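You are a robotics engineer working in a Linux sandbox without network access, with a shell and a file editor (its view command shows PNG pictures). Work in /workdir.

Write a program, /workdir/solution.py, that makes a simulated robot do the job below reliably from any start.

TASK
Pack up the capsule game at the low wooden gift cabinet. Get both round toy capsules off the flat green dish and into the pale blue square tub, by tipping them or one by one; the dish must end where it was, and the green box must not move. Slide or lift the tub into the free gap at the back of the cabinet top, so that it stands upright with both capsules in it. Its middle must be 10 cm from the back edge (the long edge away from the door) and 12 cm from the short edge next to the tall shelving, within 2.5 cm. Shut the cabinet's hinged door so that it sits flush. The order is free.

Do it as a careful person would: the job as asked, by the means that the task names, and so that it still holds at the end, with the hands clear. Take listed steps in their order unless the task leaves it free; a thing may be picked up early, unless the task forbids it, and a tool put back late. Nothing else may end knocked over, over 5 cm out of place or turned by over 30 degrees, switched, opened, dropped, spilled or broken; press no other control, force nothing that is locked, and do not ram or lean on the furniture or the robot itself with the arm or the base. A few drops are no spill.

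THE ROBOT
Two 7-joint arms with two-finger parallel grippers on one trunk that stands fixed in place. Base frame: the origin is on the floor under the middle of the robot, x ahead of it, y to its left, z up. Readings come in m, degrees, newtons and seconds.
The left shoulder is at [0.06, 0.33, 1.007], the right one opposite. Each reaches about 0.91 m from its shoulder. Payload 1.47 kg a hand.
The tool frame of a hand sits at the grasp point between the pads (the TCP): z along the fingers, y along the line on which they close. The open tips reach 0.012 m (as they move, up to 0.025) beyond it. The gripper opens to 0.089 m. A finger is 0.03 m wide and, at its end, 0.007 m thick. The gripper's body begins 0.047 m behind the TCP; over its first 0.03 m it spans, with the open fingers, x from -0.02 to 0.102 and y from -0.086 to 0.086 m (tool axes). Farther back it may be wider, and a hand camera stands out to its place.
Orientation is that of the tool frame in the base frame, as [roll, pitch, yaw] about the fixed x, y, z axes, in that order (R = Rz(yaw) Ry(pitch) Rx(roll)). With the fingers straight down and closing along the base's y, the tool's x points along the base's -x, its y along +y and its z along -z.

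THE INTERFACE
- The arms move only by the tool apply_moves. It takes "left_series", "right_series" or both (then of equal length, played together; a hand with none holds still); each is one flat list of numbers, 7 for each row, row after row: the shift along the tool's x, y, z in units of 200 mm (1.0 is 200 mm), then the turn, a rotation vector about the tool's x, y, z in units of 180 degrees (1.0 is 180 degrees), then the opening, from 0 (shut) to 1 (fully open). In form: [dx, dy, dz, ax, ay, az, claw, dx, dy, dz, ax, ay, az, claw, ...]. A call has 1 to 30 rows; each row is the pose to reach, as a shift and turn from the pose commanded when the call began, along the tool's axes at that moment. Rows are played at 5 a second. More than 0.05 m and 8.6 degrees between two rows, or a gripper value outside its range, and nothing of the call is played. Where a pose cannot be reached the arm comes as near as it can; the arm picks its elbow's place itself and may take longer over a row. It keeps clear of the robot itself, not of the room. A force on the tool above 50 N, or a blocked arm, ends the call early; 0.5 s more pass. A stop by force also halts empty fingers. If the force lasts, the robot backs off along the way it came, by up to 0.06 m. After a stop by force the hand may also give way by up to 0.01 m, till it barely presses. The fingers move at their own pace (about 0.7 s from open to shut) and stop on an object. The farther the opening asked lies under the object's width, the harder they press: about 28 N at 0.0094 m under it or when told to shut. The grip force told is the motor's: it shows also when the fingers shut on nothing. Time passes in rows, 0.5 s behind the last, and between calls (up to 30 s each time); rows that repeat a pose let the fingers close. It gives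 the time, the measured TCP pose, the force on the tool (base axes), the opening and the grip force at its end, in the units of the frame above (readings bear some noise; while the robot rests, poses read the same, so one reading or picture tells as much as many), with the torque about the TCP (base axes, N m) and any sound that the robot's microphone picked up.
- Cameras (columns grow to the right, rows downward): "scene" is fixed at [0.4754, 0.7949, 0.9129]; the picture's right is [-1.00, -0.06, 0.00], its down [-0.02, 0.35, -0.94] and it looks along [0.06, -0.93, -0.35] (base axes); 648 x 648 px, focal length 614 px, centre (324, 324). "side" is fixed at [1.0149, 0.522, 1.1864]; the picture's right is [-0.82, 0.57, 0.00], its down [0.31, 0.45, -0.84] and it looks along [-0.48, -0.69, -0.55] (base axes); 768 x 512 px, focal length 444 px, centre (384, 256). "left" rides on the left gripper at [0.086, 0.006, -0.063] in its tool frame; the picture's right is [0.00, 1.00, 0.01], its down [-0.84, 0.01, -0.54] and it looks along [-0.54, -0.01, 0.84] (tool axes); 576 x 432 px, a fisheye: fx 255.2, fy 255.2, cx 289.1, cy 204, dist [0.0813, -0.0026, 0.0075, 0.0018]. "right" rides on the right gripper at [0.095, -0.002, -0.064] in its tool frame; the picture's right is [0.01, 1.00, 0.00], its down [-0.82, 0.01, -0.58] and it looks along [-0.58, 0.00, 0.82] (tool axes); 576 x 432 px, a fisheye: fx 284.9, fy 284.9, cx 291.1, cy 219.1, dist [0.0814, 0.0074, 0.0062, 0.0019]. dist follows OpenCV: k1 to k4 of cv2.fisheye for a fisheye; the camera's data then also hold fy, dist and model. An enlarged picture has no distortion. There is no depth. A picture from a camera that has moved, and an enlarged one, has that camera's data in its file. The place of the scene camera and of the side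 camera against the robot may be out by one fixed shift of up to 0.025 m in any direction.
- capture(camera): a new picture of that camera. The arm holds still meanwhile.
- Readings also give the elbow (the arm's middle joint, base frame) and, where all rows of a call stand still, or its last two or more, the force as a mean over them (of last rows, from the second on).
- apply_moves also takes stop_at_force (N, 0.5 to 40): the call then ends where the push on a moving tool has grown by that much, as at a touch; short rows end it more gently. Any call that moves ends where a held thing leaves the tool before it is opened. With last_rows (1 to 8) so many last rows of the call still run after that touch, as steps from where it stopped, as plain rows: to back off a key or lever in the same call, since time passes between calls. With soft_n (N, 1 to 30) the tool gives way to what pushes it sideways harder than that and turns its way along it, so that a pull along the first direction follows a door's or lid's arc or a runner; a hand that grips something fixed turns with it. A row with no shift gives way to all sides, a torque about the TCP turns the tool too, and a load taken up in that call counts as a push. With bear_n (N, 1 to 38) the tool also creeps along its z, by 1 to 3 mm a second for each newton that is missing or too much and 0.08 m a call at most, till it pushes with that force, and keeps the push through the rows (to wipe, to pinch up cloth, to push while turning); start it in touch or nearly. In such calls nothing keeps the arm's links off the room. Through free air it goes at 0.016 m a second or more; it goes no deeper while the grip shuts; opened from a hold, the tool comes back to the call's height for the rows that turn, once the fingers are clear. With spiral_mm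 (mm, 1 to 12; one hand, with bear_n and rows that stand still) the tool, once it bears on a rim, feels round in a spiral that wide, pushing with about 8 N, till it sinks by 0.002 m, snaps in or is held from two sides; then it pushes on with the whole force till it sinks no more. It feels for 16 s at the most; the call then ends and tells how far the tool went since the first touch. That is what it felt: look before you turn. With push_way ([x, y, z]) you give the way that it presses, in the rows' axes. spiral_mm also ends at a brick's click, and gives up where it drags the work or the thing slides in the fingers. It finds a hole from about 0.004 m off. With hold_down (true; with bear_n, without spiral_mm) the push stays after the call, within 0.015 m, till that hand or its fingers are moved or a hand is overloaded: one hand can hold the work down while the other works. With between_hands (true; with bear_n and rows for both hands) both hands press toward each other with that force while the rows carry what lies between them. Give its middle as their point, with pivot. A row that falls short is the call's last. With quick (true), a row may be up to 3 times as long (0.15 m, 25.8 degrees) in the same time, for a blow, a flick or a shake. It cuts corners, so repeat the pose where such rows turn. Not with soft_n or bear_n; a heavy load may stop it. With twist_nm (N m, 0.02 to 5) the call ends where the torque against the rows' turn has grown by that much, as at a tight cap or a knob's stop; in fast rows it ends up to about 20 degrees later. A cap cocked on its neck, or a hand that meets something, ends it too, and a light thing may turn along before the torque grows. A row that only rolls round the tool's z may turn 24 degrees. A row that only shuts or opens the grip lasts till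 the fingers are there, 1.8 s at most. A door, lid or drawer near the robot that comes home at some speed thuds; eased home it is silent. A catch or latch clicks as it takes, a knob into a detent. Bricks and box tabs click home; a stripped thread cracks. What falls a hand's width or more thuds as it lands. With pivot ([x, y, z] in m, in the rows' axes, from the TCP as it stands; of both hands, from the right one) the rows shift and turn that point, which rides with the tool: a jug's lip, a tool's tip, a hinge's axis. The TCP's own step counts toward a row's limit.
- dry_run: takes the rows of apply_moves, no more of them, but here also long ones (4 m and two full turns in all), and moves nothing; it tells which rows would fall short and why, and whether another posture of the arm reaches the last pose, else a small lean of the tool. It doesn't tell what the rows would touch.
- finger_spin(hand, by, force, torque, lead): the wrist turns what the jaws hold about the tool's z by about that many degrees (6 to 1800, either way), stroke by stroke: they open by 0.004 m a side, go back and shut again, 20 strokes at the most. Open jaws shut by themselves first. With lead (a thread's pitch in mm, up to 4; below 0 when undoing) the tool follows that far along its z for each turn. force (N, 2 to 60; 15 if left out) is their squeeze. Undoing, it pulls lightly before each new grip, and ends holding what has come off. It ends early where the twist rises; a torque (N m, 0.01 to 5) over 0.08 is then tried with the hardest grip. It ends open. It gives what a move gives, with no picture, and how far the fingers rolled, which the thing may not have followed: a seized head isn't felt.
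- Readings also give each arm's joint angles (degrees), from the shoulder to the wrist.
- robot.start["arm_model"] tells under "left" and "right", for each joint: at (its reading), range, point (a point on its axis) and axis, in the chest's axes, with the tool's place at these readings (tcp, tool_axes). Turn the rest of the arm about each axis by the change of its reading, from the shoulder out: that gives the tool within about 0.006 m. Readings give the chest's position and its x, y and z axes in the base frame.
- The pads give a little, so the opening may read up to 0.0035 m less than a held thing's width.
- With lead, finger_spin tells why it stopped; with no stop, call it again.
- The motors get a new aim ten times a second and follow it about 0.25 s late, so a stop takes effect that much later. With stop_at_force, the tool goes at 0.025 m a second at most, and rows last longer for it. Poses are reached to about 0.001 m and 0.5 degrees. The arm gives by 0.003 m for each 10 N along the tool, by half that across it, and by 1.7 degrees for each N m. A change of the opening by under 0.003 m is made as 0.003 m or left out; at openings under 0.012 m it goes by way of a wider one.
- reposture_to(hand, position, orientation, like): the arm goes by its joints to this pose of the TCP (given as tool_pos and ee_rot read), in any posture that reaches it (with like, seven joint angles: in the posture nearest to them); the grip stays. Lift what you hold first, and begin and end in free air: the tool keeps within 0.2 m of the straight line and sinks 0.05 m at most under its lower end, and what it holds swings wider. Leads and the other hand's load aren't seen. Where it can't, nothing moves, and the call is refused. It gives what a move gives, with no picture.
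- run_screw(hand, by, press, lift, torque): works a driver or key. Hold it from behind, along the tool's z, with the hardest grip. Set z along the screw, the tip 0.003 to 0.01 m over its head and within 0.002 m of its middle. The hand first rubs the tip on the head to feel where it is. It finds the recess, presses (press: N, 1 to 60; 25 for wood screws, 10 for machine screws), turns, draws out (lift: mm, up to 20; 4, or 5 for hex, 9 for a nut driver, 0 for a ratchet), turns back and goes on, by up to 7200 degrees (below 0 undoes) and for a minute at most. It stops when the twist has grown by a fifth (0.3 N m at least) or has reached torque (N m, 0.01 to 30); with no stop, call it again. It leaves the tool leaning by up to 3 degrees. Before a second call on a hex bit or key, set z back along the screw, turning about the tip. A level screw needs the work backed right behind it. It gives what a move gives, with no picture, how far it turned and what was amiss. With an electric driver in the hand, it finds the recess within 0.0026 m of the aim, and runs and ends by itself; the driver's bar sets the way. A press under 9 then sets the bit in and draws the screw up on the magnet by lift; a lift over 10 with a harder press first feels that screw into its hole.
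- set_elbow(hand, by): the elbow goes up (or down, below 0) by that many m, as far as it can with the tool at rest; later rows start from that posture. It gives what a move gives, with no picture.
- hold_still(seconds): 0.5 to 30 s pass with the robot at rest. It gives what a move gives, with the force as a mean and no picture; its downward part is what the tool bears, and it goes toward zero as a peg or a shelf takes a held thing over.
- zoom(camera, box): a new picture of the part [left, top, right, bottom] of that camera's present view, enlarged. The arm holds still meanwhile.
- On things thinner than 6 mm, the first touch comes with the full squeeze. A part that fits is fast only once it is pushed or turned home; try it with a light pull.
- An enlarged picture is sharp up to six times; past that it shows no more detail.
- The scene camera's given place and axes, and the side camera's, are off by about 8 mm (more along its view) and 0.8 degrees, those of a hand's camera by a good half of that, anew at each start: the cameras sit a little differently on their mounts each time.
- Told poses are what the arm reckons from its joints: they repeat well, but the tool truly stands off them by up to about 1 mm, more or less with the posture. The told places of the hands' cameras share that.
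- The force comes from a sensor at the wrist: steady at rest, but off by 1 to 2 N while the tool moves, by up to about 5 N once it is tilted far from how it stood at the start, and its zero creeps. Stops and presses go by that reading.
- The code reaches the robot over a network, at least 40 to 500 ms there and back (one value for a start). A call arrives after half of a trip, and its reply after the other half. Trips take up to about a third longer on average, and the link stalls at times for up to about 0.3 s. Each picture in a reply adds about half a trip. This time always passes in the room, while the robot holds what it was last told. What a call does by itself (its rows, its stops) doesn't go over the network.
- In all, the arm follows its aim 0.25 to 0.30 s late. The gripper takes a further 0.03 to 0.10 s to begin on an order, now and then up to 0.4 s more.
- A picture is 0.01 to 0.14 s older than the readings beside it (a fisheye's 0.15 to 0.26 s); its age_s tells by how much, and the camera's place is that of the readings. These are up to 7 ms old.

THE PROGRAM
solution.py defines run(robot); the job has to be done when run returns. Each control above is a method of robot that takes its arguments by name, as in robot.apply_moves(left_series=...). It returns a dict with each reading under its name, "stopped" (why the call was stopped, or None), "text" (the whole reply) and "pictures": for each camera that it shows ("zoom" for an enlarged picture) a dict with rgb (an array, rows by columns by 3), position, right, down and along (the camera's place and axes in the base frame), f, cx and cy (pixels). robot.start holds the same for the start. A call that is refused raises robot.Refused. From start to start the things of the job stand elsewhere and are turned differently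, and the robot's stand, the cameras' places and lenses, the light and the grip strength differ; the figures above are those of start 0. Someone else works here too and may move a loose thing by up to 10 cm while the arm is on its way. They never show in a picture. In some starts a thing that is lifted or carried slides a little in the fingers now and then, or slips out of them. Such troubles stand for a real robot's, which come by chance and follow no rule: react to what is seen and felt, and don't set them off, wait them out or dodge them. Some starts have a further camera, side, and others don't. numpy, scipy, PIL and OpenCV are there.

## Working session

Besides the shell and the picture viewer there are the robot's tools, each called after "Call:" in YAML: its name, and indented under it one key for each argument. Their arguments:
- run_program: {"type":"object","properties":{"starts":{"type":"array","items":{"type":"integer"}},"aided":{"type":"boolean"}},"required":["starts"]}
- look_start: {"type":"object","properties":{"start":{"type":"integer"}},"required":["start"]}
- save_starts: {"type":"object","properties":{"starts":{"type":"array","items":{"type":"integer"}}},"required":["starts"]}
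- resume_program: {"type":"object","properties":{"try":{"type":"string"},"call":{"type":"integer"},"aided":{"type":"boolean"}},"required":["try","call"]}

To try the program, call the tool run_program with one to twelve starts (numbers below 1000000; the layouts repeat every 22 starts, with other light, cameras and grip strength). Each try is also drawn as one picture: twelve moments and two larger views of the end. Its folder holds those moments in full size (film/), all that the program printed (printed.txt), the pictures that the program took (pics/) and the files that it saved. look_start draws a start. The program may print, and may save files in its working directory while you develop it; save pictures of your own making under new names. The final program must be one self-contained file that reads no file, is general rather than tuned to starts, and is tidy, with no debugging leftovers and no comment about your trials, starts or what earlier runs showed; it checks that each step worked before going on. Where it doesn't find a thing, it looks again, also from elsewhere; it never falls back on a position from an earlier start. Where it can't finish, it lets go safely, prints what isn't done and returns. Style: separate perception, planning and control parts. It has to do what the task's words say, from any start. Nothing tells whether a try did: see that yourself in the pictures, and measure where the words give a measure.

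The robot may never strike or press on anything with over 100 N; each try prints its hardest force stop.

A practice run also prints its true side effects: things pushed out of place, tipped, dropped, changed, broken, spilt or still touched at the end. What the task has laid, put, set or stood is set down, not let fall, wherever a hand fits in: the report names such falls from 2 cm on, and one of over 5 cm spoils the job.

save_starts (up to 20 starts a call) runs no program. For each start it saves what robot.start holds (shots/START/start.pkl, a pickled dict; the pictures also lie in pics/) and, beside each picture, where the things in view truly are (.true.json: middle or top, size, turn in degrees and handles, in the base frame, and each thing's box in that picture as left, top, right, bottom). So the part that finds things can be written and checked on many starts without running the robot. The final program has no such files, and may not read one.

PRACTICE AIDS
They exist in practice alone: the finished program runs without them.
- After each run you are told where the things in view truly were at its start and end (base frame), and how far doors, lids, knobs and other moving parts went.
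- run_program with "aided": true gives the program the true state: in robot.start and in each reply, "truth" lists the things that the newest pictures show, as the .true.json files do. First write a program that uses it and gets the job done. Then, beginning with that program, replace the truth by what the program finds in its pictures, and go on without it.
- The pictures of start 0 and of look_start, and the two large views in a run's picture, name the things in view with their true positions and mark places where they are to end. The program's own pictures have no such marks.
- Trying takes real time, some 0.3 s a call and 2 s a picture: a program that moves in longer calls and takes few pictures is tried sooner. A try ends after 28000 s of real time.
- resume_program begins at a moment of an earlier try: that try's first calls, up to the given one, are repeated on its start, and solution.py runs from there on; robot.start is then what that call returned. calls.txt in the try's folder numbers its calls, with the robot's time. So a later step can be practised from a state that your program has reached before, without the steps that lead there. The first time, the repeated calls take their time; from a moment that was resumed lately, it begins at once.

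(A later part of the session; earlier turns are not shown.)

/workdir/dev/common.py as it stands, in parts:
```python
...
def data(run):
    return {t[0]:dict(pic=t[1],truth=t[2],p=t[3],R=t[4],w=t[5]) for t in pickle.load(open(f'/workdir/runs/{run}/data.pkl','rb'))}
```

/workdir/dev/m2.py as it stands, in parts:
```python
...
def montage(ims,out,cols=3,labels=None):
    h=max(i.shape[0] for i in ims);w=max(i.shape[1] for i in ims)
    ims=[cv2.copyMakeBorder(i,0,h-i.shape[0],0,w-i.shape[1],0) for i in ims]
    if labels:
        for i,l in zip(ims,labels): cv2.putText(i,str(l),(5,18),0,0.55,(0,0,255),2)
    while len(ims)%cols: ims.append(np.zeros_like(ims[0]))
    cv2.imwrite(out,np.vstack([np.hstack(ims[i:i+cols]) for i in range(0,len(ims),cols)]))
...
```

```bash
cd /workdir && ls && ls dev && cat dev/p1_perception.py
```

```text
dev
pics
runs
shots
solution.py
start0
a.png
b.png
cls.py
col.py
common.py
m2.py
m_right.png
m_scene.png
m_side.png
mont.py
p1_perception.py
proto.py
summ.py
survey.pkl
t1.py
t2.py
vis.py
"""Pack up the capsule game at the gift cabinet.

The right hand's camera surveys the cabinet top. The right hand slides the tub to its place and
sets the capsules into it one by one. Then the two hands, in turn, push the door shut.

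Parts: geometry, perception (pictures to things), planning (things to hand poses), control (poses
to robot calls) and the job itself. Units: metres, radians and newtons, in the base frame.
"""
from dataclasses import dataclass, field, replace
from itertools import product

import cv2
import numpy as np
from scipy.optimize import least_squares
from scipy.spatial import cKDTree
from scipy.spatial.transform import Rotation

DEG = np.pi / 180
UP = np.array([0.0, 0.0, 1.0])

# What the task asks for.
CAPSULE_COUNT = 2
GOAL_FROM_BACK = 0.10
GOAL_FROM_END = 0.12
GOAL_TOLERANCE = 0.025


class Trouble(Exception):
    """A step cannot go on as planned."""


# =================================================================================================
# Geometry
# =================================================================================================

def direction(angle):
    return np.array([np.cos(angle), np.sin(angle)])


def bearing(vector):
    return np.arctan2(vector[1], vector[0])


def wrap(angle, period=2 * np.pi):
    return (angle + period / 2) % period - period / 2


def at_height(xy, z):
    return np.array([xy[0], xy[1], z])


def length(vectors):
    return np.linalg.norm(vectors, axis=-1)


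def turn(rotation_vector):
    return Rotation.from_rotvec(rotation_vector).as_matrix()


@dataclass
class Slab:
    """An upright thing, told by its upper outline: a rectangle with rounded corners at height z."""
    xy: np.ndarray
    yaw: float
    size: np.ndarray
    z: float
    corner: float = 0.0

    @property
    def axes(self):
        return np.array([direction(self.yaw), direction(self.yaw + np.pi / 2)])

    def local(self, points):
        return (np.asarray(points)[..., :2] - self.xy) @ self.axes.T

    def world(self, local):
        return self.xy + np.asarray(local) @ self.axes

    def distance(self, points):
        """Level distance of points from the outline, negative inside it."""
        over = np.abs(self.local(points)) - self.size / 2 + self.corner
        return length(np.maximum(over, 0)) + np.minimum(over.max(axis=-1), 0) - self.corner

    def outline(self):
        """Points round the outline."""
        ways = direction(np.arange(0, 360, 9) * DEG).T
        square = ways / np.abs(ways).max(axis=1, keepdims=True) * self.size / 2
        points = self.world(square)
        return points - self.distance(points)[:, None] * (ways @ self.axes)


@dataclass
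class Capsule:
    centre: np.ndarray
    radius: float


@dataclass
class Door:
    """The door of the cabinet with this top, hinged at the left as seen from the front."""
    top: Slab
    angle: float

    THICKNESS = 0.018

    def along(self, angle):
        return direction(self.top.yaw - angle)

    def outward(self, angle):
        return direction(self.top.yaw - angle - np.pi / 2)

    @property
    def hinge(self):
        return self.top.world(-self.top.size / 2 - [0, self.THICKNESS])


@dataclass
class Scene:
    """What is known of the cabinet. The top's axes run to the right and to the back."""
    top: Slab
    tub: Slab
    dish: Slab
    box: Slab
    goal: np.ndarray
    capsules: list = field(default_factory=list)

    @property
    def packed(self):
        return [c for c in self.capsules if self.tub.distance(c.centre) < 0]

    @property
    def loose(self):
        return [c for c in self.capsules if self.tub.distance(c.centre) >= 0]

    @property
    def tub_error(self):
        return length(self.tub.xy - self.goal)


# =================================================================================================
# Perception
# =================================================================================================

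# A colour is log(red / green) + i log(blue / green), taken against the grey of the floor.
# For each class: its angle and half its spread (degrees), then its least and greatest strength.
COLOURS = {
    "wood": (-52, 30, 0.11, 0.9),
    "tub": (155, 28, 0.075, 0.4),
    "dish": (-153, 16, 0.25, 2.0),
    "box": (-105, 22, 0.25, 2.0),
}
CORNER_RADII = {"tub": 0.014, "dish": 0.012, "box": 0.0}
CAPSULE_RADII = (0.0205, 0.0275)
FLOOR_THICKNESS = 0.003


class View:
    """A picture from a hand's fisheye camera, with its colours and its geometry.

    grey is the camera's colour cast; without it, the picture has to show mostly floor.
    mount corrects the camera's told pose: a shift, then a turn, in the camera's own axes.
    """

    def __init__(self, picture, grey=None, mount=(0,) * 6):
        self.told_position = np.asarray(picture["position"], float)
        self.told_axes = np.column_stack([picture[name] for name in ("right", "down", "along")])
        self.set_mount(mount)
        self.focal = np.array([picture["f"], picture["fy"]])
        self.centre = np.array([picture["cx"], picture["cy"]]) - 0.5
        self.angles = np.linspace(0, 1.8, 900)
        self.radii = self.angles * np.polyval([*picture["dist"][::-1], 1], self.angles ** 2)

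        self.logs = np.log(cv2.GaussianBlur(np.float32(picture["rgb"]), (0, 0), 0.9) + 8)
        red, green, blue = np.moveaxis(self.logs, 2, 0)
        colour = red - green + 1j * (blue - green)
        lit = green > np.percentile(green, 70) - 0.75
        if grey is None:
            grey = np.median(colour.real[lit]) + 1j * np.median(colour.imag[lit])
        self.grey = grey
        self.colour = colour - grey
        self.unhidden = lit | (np.abs(self.colour) > 0.2)

    def set_mount(self, mount):
        self.position = self.told_position + self.told_axes @ mount[:3]
        self.axes = self.told_axes @ turn(mount[3:])

    def project(self, points):
        seen = (points - self.position) @ self.axes
        aside = length(seen[..., :2]) + 1e-9
        radius = np.interp(np.arctan2(aside, seen[..., 2]), self.angles, self.radii)
        return self.centre + self.focal * seen[..., :2] * (radius / aside)[..., None]

    def on_plane(self, pixels, z):
        """Where the rays through these pixels meet the level plane at height z."""
        offset = (pixels - self.centre) / self.focal
        radius = length(offset)[..., None] + 1e-9
        angle = np.interp(radius, self.radii, self.angles)
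        rays = np.concatenate([offset / radius * np.sin(angle), np.cos(angle)], -1) @ self.axes.T
        return self.position + rays * (z - self.position[2]) / np.minimum(rays[..., 2:], -0.01)

    def ground(self, z):
        """on_plane for every pixel."""
        rows, columns = np.indices(self.colour.shape)
        return self.on_plane(np.dstack([columns, rows]), z)

    def mask(self, kind):
        angle, spread, least, most = COLOURS[kind]
        strength = np.abs(self.colour)
        fits = np.abs(wrap(np.angle(self.colour) - angle * DEG)) < spread * DEG
        fits &= (strength > least) & (strength < most) & self.unhidden
        return cv2.morphologyEx(np.uint8(fits), cv2.MORPH_OPEN, np.ones((3, 3))) > 0


def sample(mask, pixels):
    """The mask at these pixels; False outside the picture."""
    columns, rows = np.round(pixels).astype(int).T
    inside = (columns >= 0) & (columns < mask.shape[1]) & (rows >= 0) & (rows < mask.shape[0])
    return inside & mask[rows * inside, columns * inside]


class Edge:
    """The part of a mask's outer border that has `beside` next to it."""

    def __init__(self, view, mask, beside):
        contours, _ = cv2.findContours(np.uint8(mask), cv2.RETR_EXTERNAL, cv2.CHAIN_APPROX_NONE)
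        pixels = np.vstack([np.empty((0, 2), int)] + [c[:, 0] for c in contours if len(c) > 60])
        down, right = np.gradient(cv2.GaussianBlur(np.float32(mask), (0, 0), 2.5))
        normals = -np.dstack([right, down])[pixels[:, 1], pixels[:, 0]]
        normals /= length(normals)[:, None] + 1e-9
        keep = sample(beside, pixels + 3 * normals) & sample(beside, pixels + 6 * normals)
        self.view, self.normals = view, normals[keep]
        self.pixels = pixels[keep] + 0.5 * self.normals

    def points(self, z):
        return self.view.on_plane(self.pixels, z)

    def outwards(self, z):
        """The border's level outward normals."""
        tangents = self.normals[:, ::-1] * [-1, 1]
        along = (self.view.on_plane(self.pixels + tangents, z) - self.points(z))[:, :2]
        return along[:, ::-1] * [-1, 1] / (length(along)[:, None] + 1e-12)

    def facing_away(self, z):
        """The cosine between each outward normal and the level way from the camera."""
        away = (self.points(z) - self.view.position)[:, :2]
        return np.sum(self.outwards(z) * away, axis=1) / (length(away) + 1e-9)


def wood_edge(view):
    """Where wood borders on the grey room."""
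    return Edge(view, view.mask("wood"), view.unhidden & (np.abs(view.colour) < 0.11))


def find_blob(view, kind):
    """The largest patch of that colour with wood around it, as a mask, or None."""
    count, labels, stats, _ = cv2.connectedComponentsWithStats(np.uint8(view.mask(kind)))
    wood, patches = view.mask("wood"), []
    for label in range(1, count):
        if stats[label, cv2.CC_STAT_AREA] > 100:
            patch = labels == label
            around = (cv2.dilate(np.uint8(patch), np.ones((25, 25))) > 0) & ~patch
            if kind == "box" or wood[around].mean() > 0.15:
                patches.append(patch)
    blob = max(patches, key=np.sum, default=None)
    if blob is None or blob.sum() < 500:
        return None
    if kind == "box":  # Its lettering cuts the green into pieces.
        nearby = cv2.dilate(np.uint8(blob), np.ones((121, 121))) > 0
        blob = np.any([patch for patch in patches if nearby[patch].any()], axis=0)
    return blob


def hull_of(mask):
    canvas = np.uint8(mask)
    return cv2.fillConvexPoly(canvas, cv2.convexHull(cv2.findNonZero(canvas)), 1) > 0


def blob_points(view, blob, z):
    return view.on_plane(np.argwhere(blob)[::7, ::-1], z)[:, :2]


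def find_spot(view, kind, z):
    """Roughly where that thing is if it lies at height z, or None."""
    blob = find_blob(view, kind)
    return None if blob is None else blob_points(view, blob, z).mean(axis=0)


def find_top_height(first, second):
    """The height at which the wood's edges in two views fall on each other."""
    edge, other = wood_edge(first), cKDTree(wood_edge(second).pixels)

    def agreement(z):
        misses = other.query(second.project(edge.points(z)))[0]
        return np.exp(-(misses / 1.5) ** 2).sum()

    z = max(np.arange(0.25, first.position[2] - 0.25, 0.003), key=agreement)
    return z if agreement(z) > 80 else None


def best_line(points, outwards, normal, least, most):
    """Support and offset of the best straight edge with this normal between two offsets."""
    offsets = points[outwards @ normal > np.cos(20 * DEG)] @ normal
    trials = np.arange(least, most, 0.001)
    counts = np.histogram(offsets, np.append(trials, trials[-1] + 0.001) - 0.0005)[0]
    support = np.convolve(counts, [0.2, 0.5, 0.85, 1, 0.85, 0.5, 0.2], "same")
    return support.max(), trials[support.argmax()]


def find_top(view, z):
    """The cabinet top, from a view taken over it: the best four edges round what stands on it."""
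    edge, foot = wood_edge(view), view.position[:2]
    points, outwards = edge.points(z)[:, :2] - foot, edge.outwards(z)
    spots = [find_spot(view, kind, z + 0.02) for kind in ("tub", "dish")]
    within = np.array([foot] + [spot for spot in spots if spot is not None]) - foot

    def sides(yaw):
        normals = [direction(yaw + k * np.pi / 2) for k in range(4)]
        starts = [(within @ normal).max() for normal in normals]
        return np.array([best_line(points, outwards, normal, start, start + 0.7)
                         for normal, start in zip(normals, starts)]).T

    yaw = max(np.arange(0, 90, 0.5) * DEG, key=lambda trial: np.sqrt(sides(trial)[0]).sum())
    support, offsets = sides(yaw)
    if support.min() < 12:
        return None
    top = Slab(foot, yaw, offsets[:2] + offsets[2:], z)
    top.xy = top.world((offsets[:2] - offsets[2:]) / 2)
    while top.size[0] < top.size[1] or top.axes[1] @ top.xy < 0:
        top = replace(top, yaw=wrap(top.yaw + np.pi / 2), size=top.size[::-1])
    return top


def reshaped(slab, change):
    """The slab with changes to x, y and yaw and, if given, to its two sizes and its height."""
    change = np.pad(change, (0, 6 - len(change)))
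    return replace(slab, xy=slab.xy + change[:2], yaw=slab.yaw + change[2],
                   size=slab.size + change[3:5], z=slab.z + change[5])


def robust_fit(misses, count, scales):
    """The `count` numbers that make `misses` least, with ever less heed of outliers."""
    values = np.zeros(count)
    for scale in scales:
        values = least_squares(misses, values, loss="cauchy", f_scale=scale, x_scale=0.01,
                               max_nfev=25).x
    return values


def refine_top(views, top, touched):
    """Fit the top and the camera's mount to several views; a touched height is kept."""
    edges = [wood_edge(view) for view in views]
    mount = np.zeros(6)
    mount_weights = np.repeat([0.3, 0.2], 3)
    for reach in (0.015, 0.005):
        chosen = []
        for edge in edges:
            points = edge.points(top.z)[:, :2]
            off = top.distance(points)
            gain = top.distance(points + 0.001 * edge.outwards(top.z)) - off
            chosen.append(edge.pixels[(np.abs(off) < reach) & (gain > 0.0009)])

        def misses(change):
            trial, parts = reshaped(top, change[6:]), [(mount + change[:6]) * mount_weights] * 4
            for view, pixels in zip(views, chosen):
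                view.set_mount(mount + change[:6])
                parts.append(trial.distance(view.on_plane(pixels, trial.z)))
            return np.concatenate(parts)

        change = robust_fit(misses, 11 if touched else 12, [reach / 3])
        top, mount = reshaped(top, change[6:]), mount + change[:6]
        for view in views:
            view.set_mount(mount)
    return top, mount


def find_thing(kind, views, top, known=None):
    """The tub, dish or box as a Slab, or None.

    A known thing is only placed anew; else its size and height are fitted too, which takes several
    views. A border that faces away from the camera is the thing's upper outline. One that faces
    the camera is its foot, which has the same outline only for the box.
    """
    blobs = [(view, blob) for view in views if (blob := find_blob(view, kind)) is not None]
    if len(blobs) < (1 if known else 2):
        return None
    z = known.z if known else top.z + 0.05
    borders = []
    for view, blob in blobs:
        edge = Edge(view, blob, view.unhidden & ~hull_of(blob))
        away = edge.facing_away(z)
        foot = edge.pixels[(away < -0.3) & (kind == "box")]
        borders.append((view, edge.pixels[away > 0.15], foot))
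    if sum(len(upper) for _, upper, _ in borders) < 60:
        return None
    overhead = min(blobs, key=lambda b: length(blob_points(*b, z).mean(axis=0) - b[0].position[:2]))

    def points(slab):
        return np.vstack([view.on_plane(pixels, height) for view, upper, foot in borders
                          for pixels, height in ((upper, slab.z), (foot, top.z))])

    def guess(height):
        xy, size, angle = cv2.minAreaRect(np.float32(blob_points(*overhead, height)))
        return Slab(np.array(xy), angle * DEG + (np.pi / 2 if size[0] < size[1] else 0),
                    known.size if known else np.sort(size)[::-1], height, CORNER_RADII[kind])

    def fit(start):
        def misses(change):
            trial = reshaped(start, change)
            return trial.distance(points(trial))
        return reshaped(start, robust_fit(misses, 3 if known else 6, [0.01, 0.001]))

    def hits(slab):
        return np.abs(slab.distance(points(slab))) < 0.003

    starts = [known, guess(z)] if known else [guess(top.z + rise) for rise in (0.02, 0.07, 0.12)]
    slab = max(map(fit, starts), key=lambda fitted: hits(fitted).sum())
    side = np.argmax(np.abs(slab.local(points(slab)[hits(slab)])) - slab.size / 2, axis=1)
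    pinned_both_ways = np.bincount(side, minlength=2).min() >= 20
    return slab if pinned_both_ways and hits(slab).mean() > 0.4 else None


def ring_kernel(radius):
    """Weights that pick out edges running round a circle of this radius in pixels."""
    span = np.arange(-int(radius) - 3, int(radius) + 4)
    offsets = span[None, :] + 1j * span[:, None]
    ring = np.exp(-(np.abs(offsets) - radius) ** 2 / 1.5)
    return np.complex64(ring / ring.sum() * np.exp(2j * np.angle(offsets)))


def edge_field(view):
    """Each pixel's edge direction as a doubled angle, of length near 1 on a clear edge."""
    channels = (view.logs[..., 1], 2 * view.colour.real, 2 * view.colour.imag)
    slopes = [right + 1j * down for down, right in map(np.gradient, channels)]
    energy = sum(np.abs(slope) ** 2 for slope in slopes)
    return np.complex64(sum(slope ** 2 for slope in slopes) / (energy + 0.03 ** 2))


def find_capsules(view, top, least_roundness=0.5):
    """Capsules at the level of the top. The fisheye shows a ball as a circle wherever it lies."""
    least, most = CAPSULE_RADII
    ground = view.ground(top.z + FLOOR_THICKNESS + (least + most) / 2)
    sight = ground - view.position
    pixel_size = (length(sight) + sight @ view.axes[:, 2]) / (2 * view.focal[0])
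    searched = (top.distance(ground) < 0.02) & (pixel_size < least / 10)
    if not searched.any():
        return []
    edges = edge_field(view)
    roundness, radii = np.zeros(searched.shape), np.zeros(searched.shape)
    for pixels in np.arange(10, most / pixel_size[searched].min(), 0.5):
        kernel, radius = ring_kernel(pixels), pixels * pixel_size
        score = sum(cv2.filter2D(part(edges), -1, part(kernel)) for part in (np.real, np.imag))
        better = searched & (radius > least) & (radius < most) & (score > roundness)
        roundness[better], radii[better] = score[better], radius[better]
    capsules = []
    while roundness.max() > least_roundness and len(capsules) < CAPSULE_COUNT:
        best = np.unravel_index(roundness.argmax(), roundness.shape)
        capsules.append(Capsule(ground[best], radii[best]))
        capsules[-1].score = roundness.max()  #DEV
        roundness[length(ground - ground[best]) < 1.6 * radii[best]] = 0
    find_capsules.rest = roundness.max()  #DEV
    return capsules


def find_door(view, top):
    """The door, by the outer edge of its upper side, from a view taken over the top; or None."""
    edge, door, z = wood_edge(view), Door(top, 0.0), top.z - 0.005
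    points, outwards = edge.points(z)[:, :2] - door.hinge, edge.outwards(z)
    near = (length(points) < top.size[0]) & (top.distance(points + door.hinge) > door.THICKNESS / 2)

    def support(angle):
        return best_line(points[near], outwards[near], door.outward(angle), -0.015, 0.015)[0]

    door.angle = max(np.arange(-2, 125, 0.2) * DEG, key=support)
    door.support = support(door.angle)  #DEV
    return door if support(door.angle) > 40 else None


def find_goal(views, top):
    """The tub's place. The shelving stands beyond the end where the view is busy, not bare floor."""
    busyness = {-1: [], 1: []}
    for view in views:
        along, back = np.moveaxis(top.local(view.ground(top.z)), 2, 0)
        slope = np.hypot(*np.gradient(view.logs[..., 1]))
        clear = cv2.erode(np.uint8(view.unhidden), np.ones((9, 9))) > 0
        for end, samples in busyness.items():
            beyond = end * along - top.size[0] / 2
            samples.append(slope[clear & (beyond > 0.15) & (beyond < 0.6) & (np.abs(back) < 0.3)])
    share = {end: np.mean(np.append(np.concatenate(s) > 0.04, 0)) for end, s in busyness.items()}
    find_goal.share = share  #DEV
    end = max(share, key=share.get)
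    return top.world((top.size / 2 - [GOAL_FROM_END, GOAL_FROM_BACK]) * [end, 1])
```

```bash
cd /workdir && cat dev/proto.py && cat dev/common.py dev/t2.py dev/m2.py
```

```text
import numpy as np, pickle
from scipy.spatial.transform import Rotation as Rot
UP=np.array([0,0,1.])
def unit(a): return np.array([np.cos(a),np.sin(a),0.])
def orient(heading, lean=0., toward=None):
    x=unit(heading); z=-UP
    R=np.column_stack([x,np.cross(z,x),z])
    t=unit(heading if toward is None else toward)
    return Rot.from_rotvec(np.cross(z,t)*lean).as_matrix()@R
class Arm:
    def __init__(s,robot,side,st): s.robot=robot; s.side=side; s.st=st; s.open=1.
    def get(s,k): return s.st[s.side+'_'+k]
    @property
    def p(s): return np.array(s.get('tool_pos'))
    @property
    def R(s): return Rot.from_euler('xyz',s.get('ee_rot'),degrees=True).as_matrix()
    def log(s,r,tag):
        s.st.update(r)
        extra=[l for l in r['text'].split('\n') if not l.startswith(('left_','right_','chest','t:','truth','left joints','right joints','stopped'))]
        print(tag,s.side,r['t'],s.get('tool_pos'),'F',s.get('force'),'w',s.get('gripper_width'),s.get('grasp_force'),'q',s.get('joint angles'),(r['stopped'] or '')[:90],' | '.join(extra)[:300])
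    def path(s,poses,width=None,step=0.04,tag='',**kw):
        if width is not None: s.open=min(1,width/0.089)
        pts=[];p,R=s.p,s.R
        for q,Q in poses:
            rv=Rot.from_matrix(R.T@Q).as_rotvec()
            n=int(max(1,np.ceil(np.linalg.norm(q-p)/step),np.ceil(np.degrees(np.linalg.norm(rv))/7.5)))
            pts+=[(p+(q-p)*i/n,R@Rot.from_rotvec(rv*i/n).as_matrix()) for i in range(1,n+1)]
            p,R=q,Q
        for i in range(0,len(pts),30):
            p,R=s.p,s.R
            rows=[]
            for q,Q in pts[i:i+30]:
                rows+=list(R.T@(q-p)/0.2)+list(Rot.from_matrix(R.T@Q).as_rotvec()/np.pi)+[s.open]
            r=s.robot.apply_moves(**{s.side+'_series':[float(x) for x in rows]},**kw)
            s.log(r,tag)
            if r['stopped']: break
        return r
    def move(s,p,R=None,**kw): return s.path([(np.array(p,float),s.R if R is None else R)],**kw)
    def grip(s,w): return s.move(s.p,width=w,tag='grip')
    def look(s,cam,heading,tag='',lean=35):
        R=orient(heading,np.radians(lean))
        s.move(cam-R@np.array([0.095,0,-0.064]),R,tag='look')
        return s.snap(tag)
    def snap(s,tag=''):
        r=s.robot.capture(camera=s.side); upd(r); DATA.append((tag,r['pictures'][s.side],r['truth'],s.p,s.R,s.get('gripper_width'))); return r

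T={};DATA=[]
def upd(r):
    caps=[t for t in r.get('truth',[]) if t['name']=='toy capsule']
    for t in r.get('truth',[]): T[t['name']]=t
    if caps: T['caps']=caps
    print('   truth',[(t['name'][-4:],t.get('centre'),t.get('yaw',t.get('now')),t.get('tilt')) for t in r.get('truth',[]) if t['name'] in('toy capsule','ice tub','gift cabinet door','takings dish')])
def reach(p,Q):
    z=Q[:,2]; d=p-0.247*z-np.array([0.06,-0.33,1.007]); ax=d@z
    return np.hypot(ax,np.sqrt(d@d-ax*ax)-0.076)
def lean_for(p,heading,toward=None):
    for l in range(0,45):
        if reach(p,orient(heading,np.radians(l),toward))<0.625: break
    return np.radians(l)
def run(robot):
    try: job(robot)
    finally: pickle.dump(DATA,open('data.pkl','wb'))
def job(robot):
    st=dict(robot.start); upd(robot.start)
    L=Arm(robot,'left',st); R=Arm(robot,'right',st)
    r=robot.reposture_to(hand='left',position=[0.45,0.40,0.95],orientation=[180,0,0],like=[0,0,0,120,0,70,0]); L.log(r,'rep')
    r=robot.reposture_to(hand='right',position=[0.5,-0.33,1.0],orientation=[180,0,0],like=[0,0,0,120,0,70,0]); R.log(r,'rep')
    R.look(np.array([0.66,-0.23,1.15]),0.,'v1')
    R.look(np.array([0.66,-0.43,1.15]),0.,'v2')
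    top=T['gift cabinet top']; yaw=np.radians(top['yaw']); c=np.array(top['top']); u=unit(yaw); v=unit(yaw+np.pi/2)
    W=lambda a,b,h: c+a*u+b*v+h*UP
    hv=yaw+np.pi/2
    R.look(W(-0.10,-0.10,0.38),hv,'v3')
    R.look(W(0.18,-0.06,0.32),hv,'v4')
    R.look(W(0.05,-0.06,0.32),hv+np.pi/2,'v5',25)
    for k in range(2):
        tub=T['ice tub']; tc=np.array(tub['centre']); tc[2]=c[2]
        dy=(np.radians(tub['yaw'])-yaw+np.pi/4)%(np.pi/2)-np.pi/4
        lu=(tc-c)@u
        via=W(lu+0.062+0.015,0.04,0.068); end=W(0.242,0.06,0.068)
        g=tc+unit(yaw+dy)*0.062+UP*0.068
        ln=max(lean_for(x,hv) for x in (via,end,g))
        ro=lambda h: Rot.from_rotvec(unit(h)*np.radians(7)).as_matrix()@orient(h,ln)
        Q=ro(hv+dy)
        R.move(g+UP*(0.12,0.06)[k],Q,width=(0.089,0.05)[k]); R.snap('tub%d'%k)
    print('lean',np.degrees(ln),Q[:,2]@u)
    R.move(g,Q,step=0.02,tag='down',width=0.04,stop_at_force=4)
    R.grip(0); R.snap('pinch')
    R.path([(via,ro(hv)),(end,ro(hv))],step=0.012,tag='slide')
    R.grip(0.03); R.move(R.p+UP*0.1); R.open=1
    for i in range(2):
        R.look(W(0.18,-0.02,0.30),hv,'both%d'%i)
        tc=np.array(T['ice tub']['centre'])
        out=lambda: sorted([np.array(t['centre']) for t in T['caps'] if np.linalg.norm(np.array(t['centre'])-tc)>0.07],key=lambda p:p@u)
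        if not out(): break
        p=out()[0]; Q=orient(yaw)
        R.move(p+UP*0.12,Q,width=0.089); R.snap('hover%d'%i)
        p=out()[0]
        R.move(p+UP*0.06,Q,width=0.066)
        R.move(p+UP*0.018,Q,step=0.01,stop_at_force=5)
        R.grip(0.04)
        R.move(p+UP*0.1,Q,step=0.02,tag='lift')
        q=tc+v*(0.026,-0.026)[i]; q[2]=c[2]+0.028
        Q2=orient(hv,lean_for(q+UP*0.018,hv)); q=q-Q2[:,2]*0.018
        R.move(q+UP*0.09,Q2,step=0.02,tag='carry'); R.snap('over%d'%i)
        R.move(q+UP*0.03,Q2,step=0.02)
        R.move(q-UP*0.005,Q2,step=0.003,stop_at_force=3,tag='set'); print('gap',R.p[2]-q[2],np.degrees(np.arccos(-Q2[2,2])))
        R.grip(0.054); R.move(R.p+UP*0.12); R.open=1
    R.look(W(0.18,-0.02,0.30),hv,'both2')
    R.look(W(-0.10,-0.10,0.38),hv+0.6,'door0')
    R.move([0.45,-0.4,0.95],orient(0))
    d=T['gift cabinet door']; h=np.array(d['pivot']); h[2]=c[2]
    def dp(a,r,off,z): return h+unit(yaw-a)*r+unit(yaw-a-np.pi/2)*off+UP*z
    a0=np.radians(d['now'])
    a2=next(a for a in np.radians(np.arange(100,0,-1)) if dp(a,0.5,0,0)[1]<-0.06)
    Q=orient(0.)
    L.move(dp(a0,0.48,0.06,0.1),Q,width=0)
    L.move(dp(a0,0.48,0.06,-0.015),Q)
    L.path([(dp(a,0.48,0.012,-0.015),Q) for a in np.linspace(a0,a2,12)],step=0.02,tag='door')
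    L.move(dp(a2,0.48,0.04,-0.015)); L.move(L.p+UP*0.2); L.move([0.45,0.4,0.95])
    R.look(W(0.1,-0.12,0.38),hv,'door1',20)
    a0=np.radians(T['gift cabinet door']['now']); print('door',np.degrees([a2,a0]))
    O=lambda a: orient(hv,np.radians(15)*(1-a/a0))
    R.move(dp(a0,0.5,0.06,0.1),O(a0),width=0)
    R.move(dp(a0,0.5,0.06,-0.015),O(a0))
    R.path([(dp(a,0.5,0.02,-0.015),O(a)) for a in np.linspace(a0,np.radians(10),10)],step=0.02,tag='door')
    R.move(dp(0,0.5,0.0,-0.015),O(0),step=0.004,stop_at_force=10,tag='shut'); print('shut at',(R.p-c)@v)
    R.move(dp(0,0.5,0.06,-0.015),O(0)); R.move(R.p+UP*0.2,width=0.089)
    R.look(W(0.18,-0.06,0.32),hv,'end')
import pickle, json, glob, os, numpy as np
def load(s):
    d=pickle.load(open(f'/workdir/shots/{s}/start.pkl','rb'))
    T={}
    caps=[]
    for f in glob.glob(f'/workdir/shots/{s}/pics/*.true.json'):
        for t in json.load(open(f))['things']:
            if t['name']=='toy capsule':
                if not any(c['centre']==t['centre'] for c in caps): caps.append(t)
            else: T[t['name']]=t
    T['caps']=caps
    return d,T
def starts(): return sorted(int(x) for x in os.listdir('/workdir/shots') if os.path.exists(f'/workdir/shots/{x}/start.pkl'))
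def data(run):
    return {t[0]:dict(pic=t[1],truth=t[2],p=t[3],R=t[4],w=t[5]) for t in pickle.load(open(f'/workdir/runs/{run}/data.pkl','rb'))}
from t1 import *
S=pickle.load(open('survey.pkl','rb'))
for s,(g,m,top,th) in S.items():
    D=data(f'004_start{s}'); o=[]; t0=time.time()
    for k in ('v4','hover0','both1','hover1','both2'):
        v=View(D[k]['pic'],g,m); cs=find_capsules(v,top,0.2)
        tr=np.array([t['centre'] for t in D[k]['truth'] if t['name']=='toy capsule'])
        o.append(k+' '+' '.join('%.2f/%.0f/%.1f'%(c.score,length(tr[:,:2]-c.centre[:2]).min()*1e3,c.radius*1e3) for c in cs)+' r%.2f'%find_capsules.rest)
    print(s,' | '.join(o),'%.1fs'%((time.time()-t0)/5)); o=[]
    for k in ('v3','door0','door1','end'):
        v=View(D[k]['pic'],g,m); d=find_door(v,top); tr=[t['now'] for t in D[k]['truth'] if 'now' in t]
        o.append('%s %s %s'%(k,tr,d and '%.1f s%.0f'%(d.angle/DEG,d.support)))
    print('      ',' | '.join(o))
import cv2,sys,numpy as np,os
def montage(ims,out,cols=3,labels=None):
    h=max(i.shape[0] for i in ims);w=max(i.shape[1] for i in ims)
    ims=[cv2.copyMakeBorder(i,0,h-i.shape[0],0,w-i.shape[1],0) for i in ims]
    if labels:
        for i,l in zip(ims,labels): cv2.putText(i,str(l),(5,18),0,0.55,(0,0,255),2)
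    while len(ims)%cols: ims.append(np.zeros_like(ims[0]))
    cv2.imwrite(out,np.vstack([np.hstack(ims[i:i+cols]) for i in range(0,len(ims),cols)]))
if __name__=='__main__':
    fs=sys.argv[3:]
    ims=[cv2.imread(f) for f in fs]
    ims=[cv2.resize(i,None,fx=576/i.shape[1],fy=576/i.shape[1],interpolation=cv2.INTER_AREA) for i in ims]
    montage(ims,sys.argv[1],int(sys.argv[2]),[os.path.basename(f) for f in fs])
```

```bash
cd /workdir/dev && cat t1.py && python3 - <<'E'
from common import *
from m2 import montage
import cv2
ims=[];L=[]
for s in (0,5):
    D=data(f'004_start{s}')
    for k in ('v1','v4','tub1','hover0','over1','both2'):
        ims.append(np.ascontiguousarray(D[k]['pic']['rgb'][...,::-1]));L.append(f'{s} {k}')
montage(ims,'a.png',3,L)
E
ls ../runs; ls ../runs/004_start0
```

```text
from common import *
import time,sys
from p1_perception import *
np.set_printoptions(precision=1,suppress=True,linewidth=200)
def err(s,t):
    if s is None: return 'NONE'
    c=t.get('centre',t.get('top')); z=t['foot_top_z'][1] if 'foot_top_z' in t else c[2]
    sz=np.array(t['size'][:2])+(0.04 if 'top' in t else 0)
    return np.r_[(s.xy-c[:2])*1e3,wrap(s.yaw-t['yaw']*DEG,np.pi/2)/DEG,(s.size-sz)*1e3,(s.z-z)*1e3]
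if __name__=='__main__':
  out={}
  for s in (0,1,2,3,5,8,9,11,15,19,20,22):
    D=data(f'004_start{s}'); t0=time.time()
    T={t['name']:t for k in ('v3','v2','v1') for t in D[k]['truth']}
    V={'v1':View(D['v1']['pic'])}; g=V['v1'].grey
    for k in ('v2','v3','v4','v5'): V[k]=View(D[k]['pic'],g)
    z=find_top_height(V['v1'],V['v2']); tz=T['gift cabinet top']['top'][2]
    top=find_top(V['v3'],z)
    top1,m=refine_top(list(V.values()),top,False)
    top2,m=refine_top(list(V.values()),replace(top1,z=tz),True)
    print(s,'top',*[err(t,T['gift cabinet top']) for t in (top,top1,top2)],'mount',m*1e3)
    th={k:find_thing(k,list(V.values()),top2) for k in ('tub','dish','box')}
    find_goal(list(V.values()),top2)
    print('    ',*[err(th[k],T[n]) for k,n in (('tub','ice tub'),('dish','takings dish'),('box','matcha wafers box'))],{k:round(float(v),3) for k,v in find_goal.share.items()},'%.1fs'%(time.time()-t0))
    out[s]=(g,m,top2,th)
  pickle.dump(out,open('survey.pkl','wb'))
003_start4
004_start0
004_start1
004_start11
004_start15
004_start19
004_start2
004_start20
004_start22
004_start3
004_start5
004_start8
004_start9
calls.txt
data.pkl
film
film.png
pics
printed.txt
solution.py
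```

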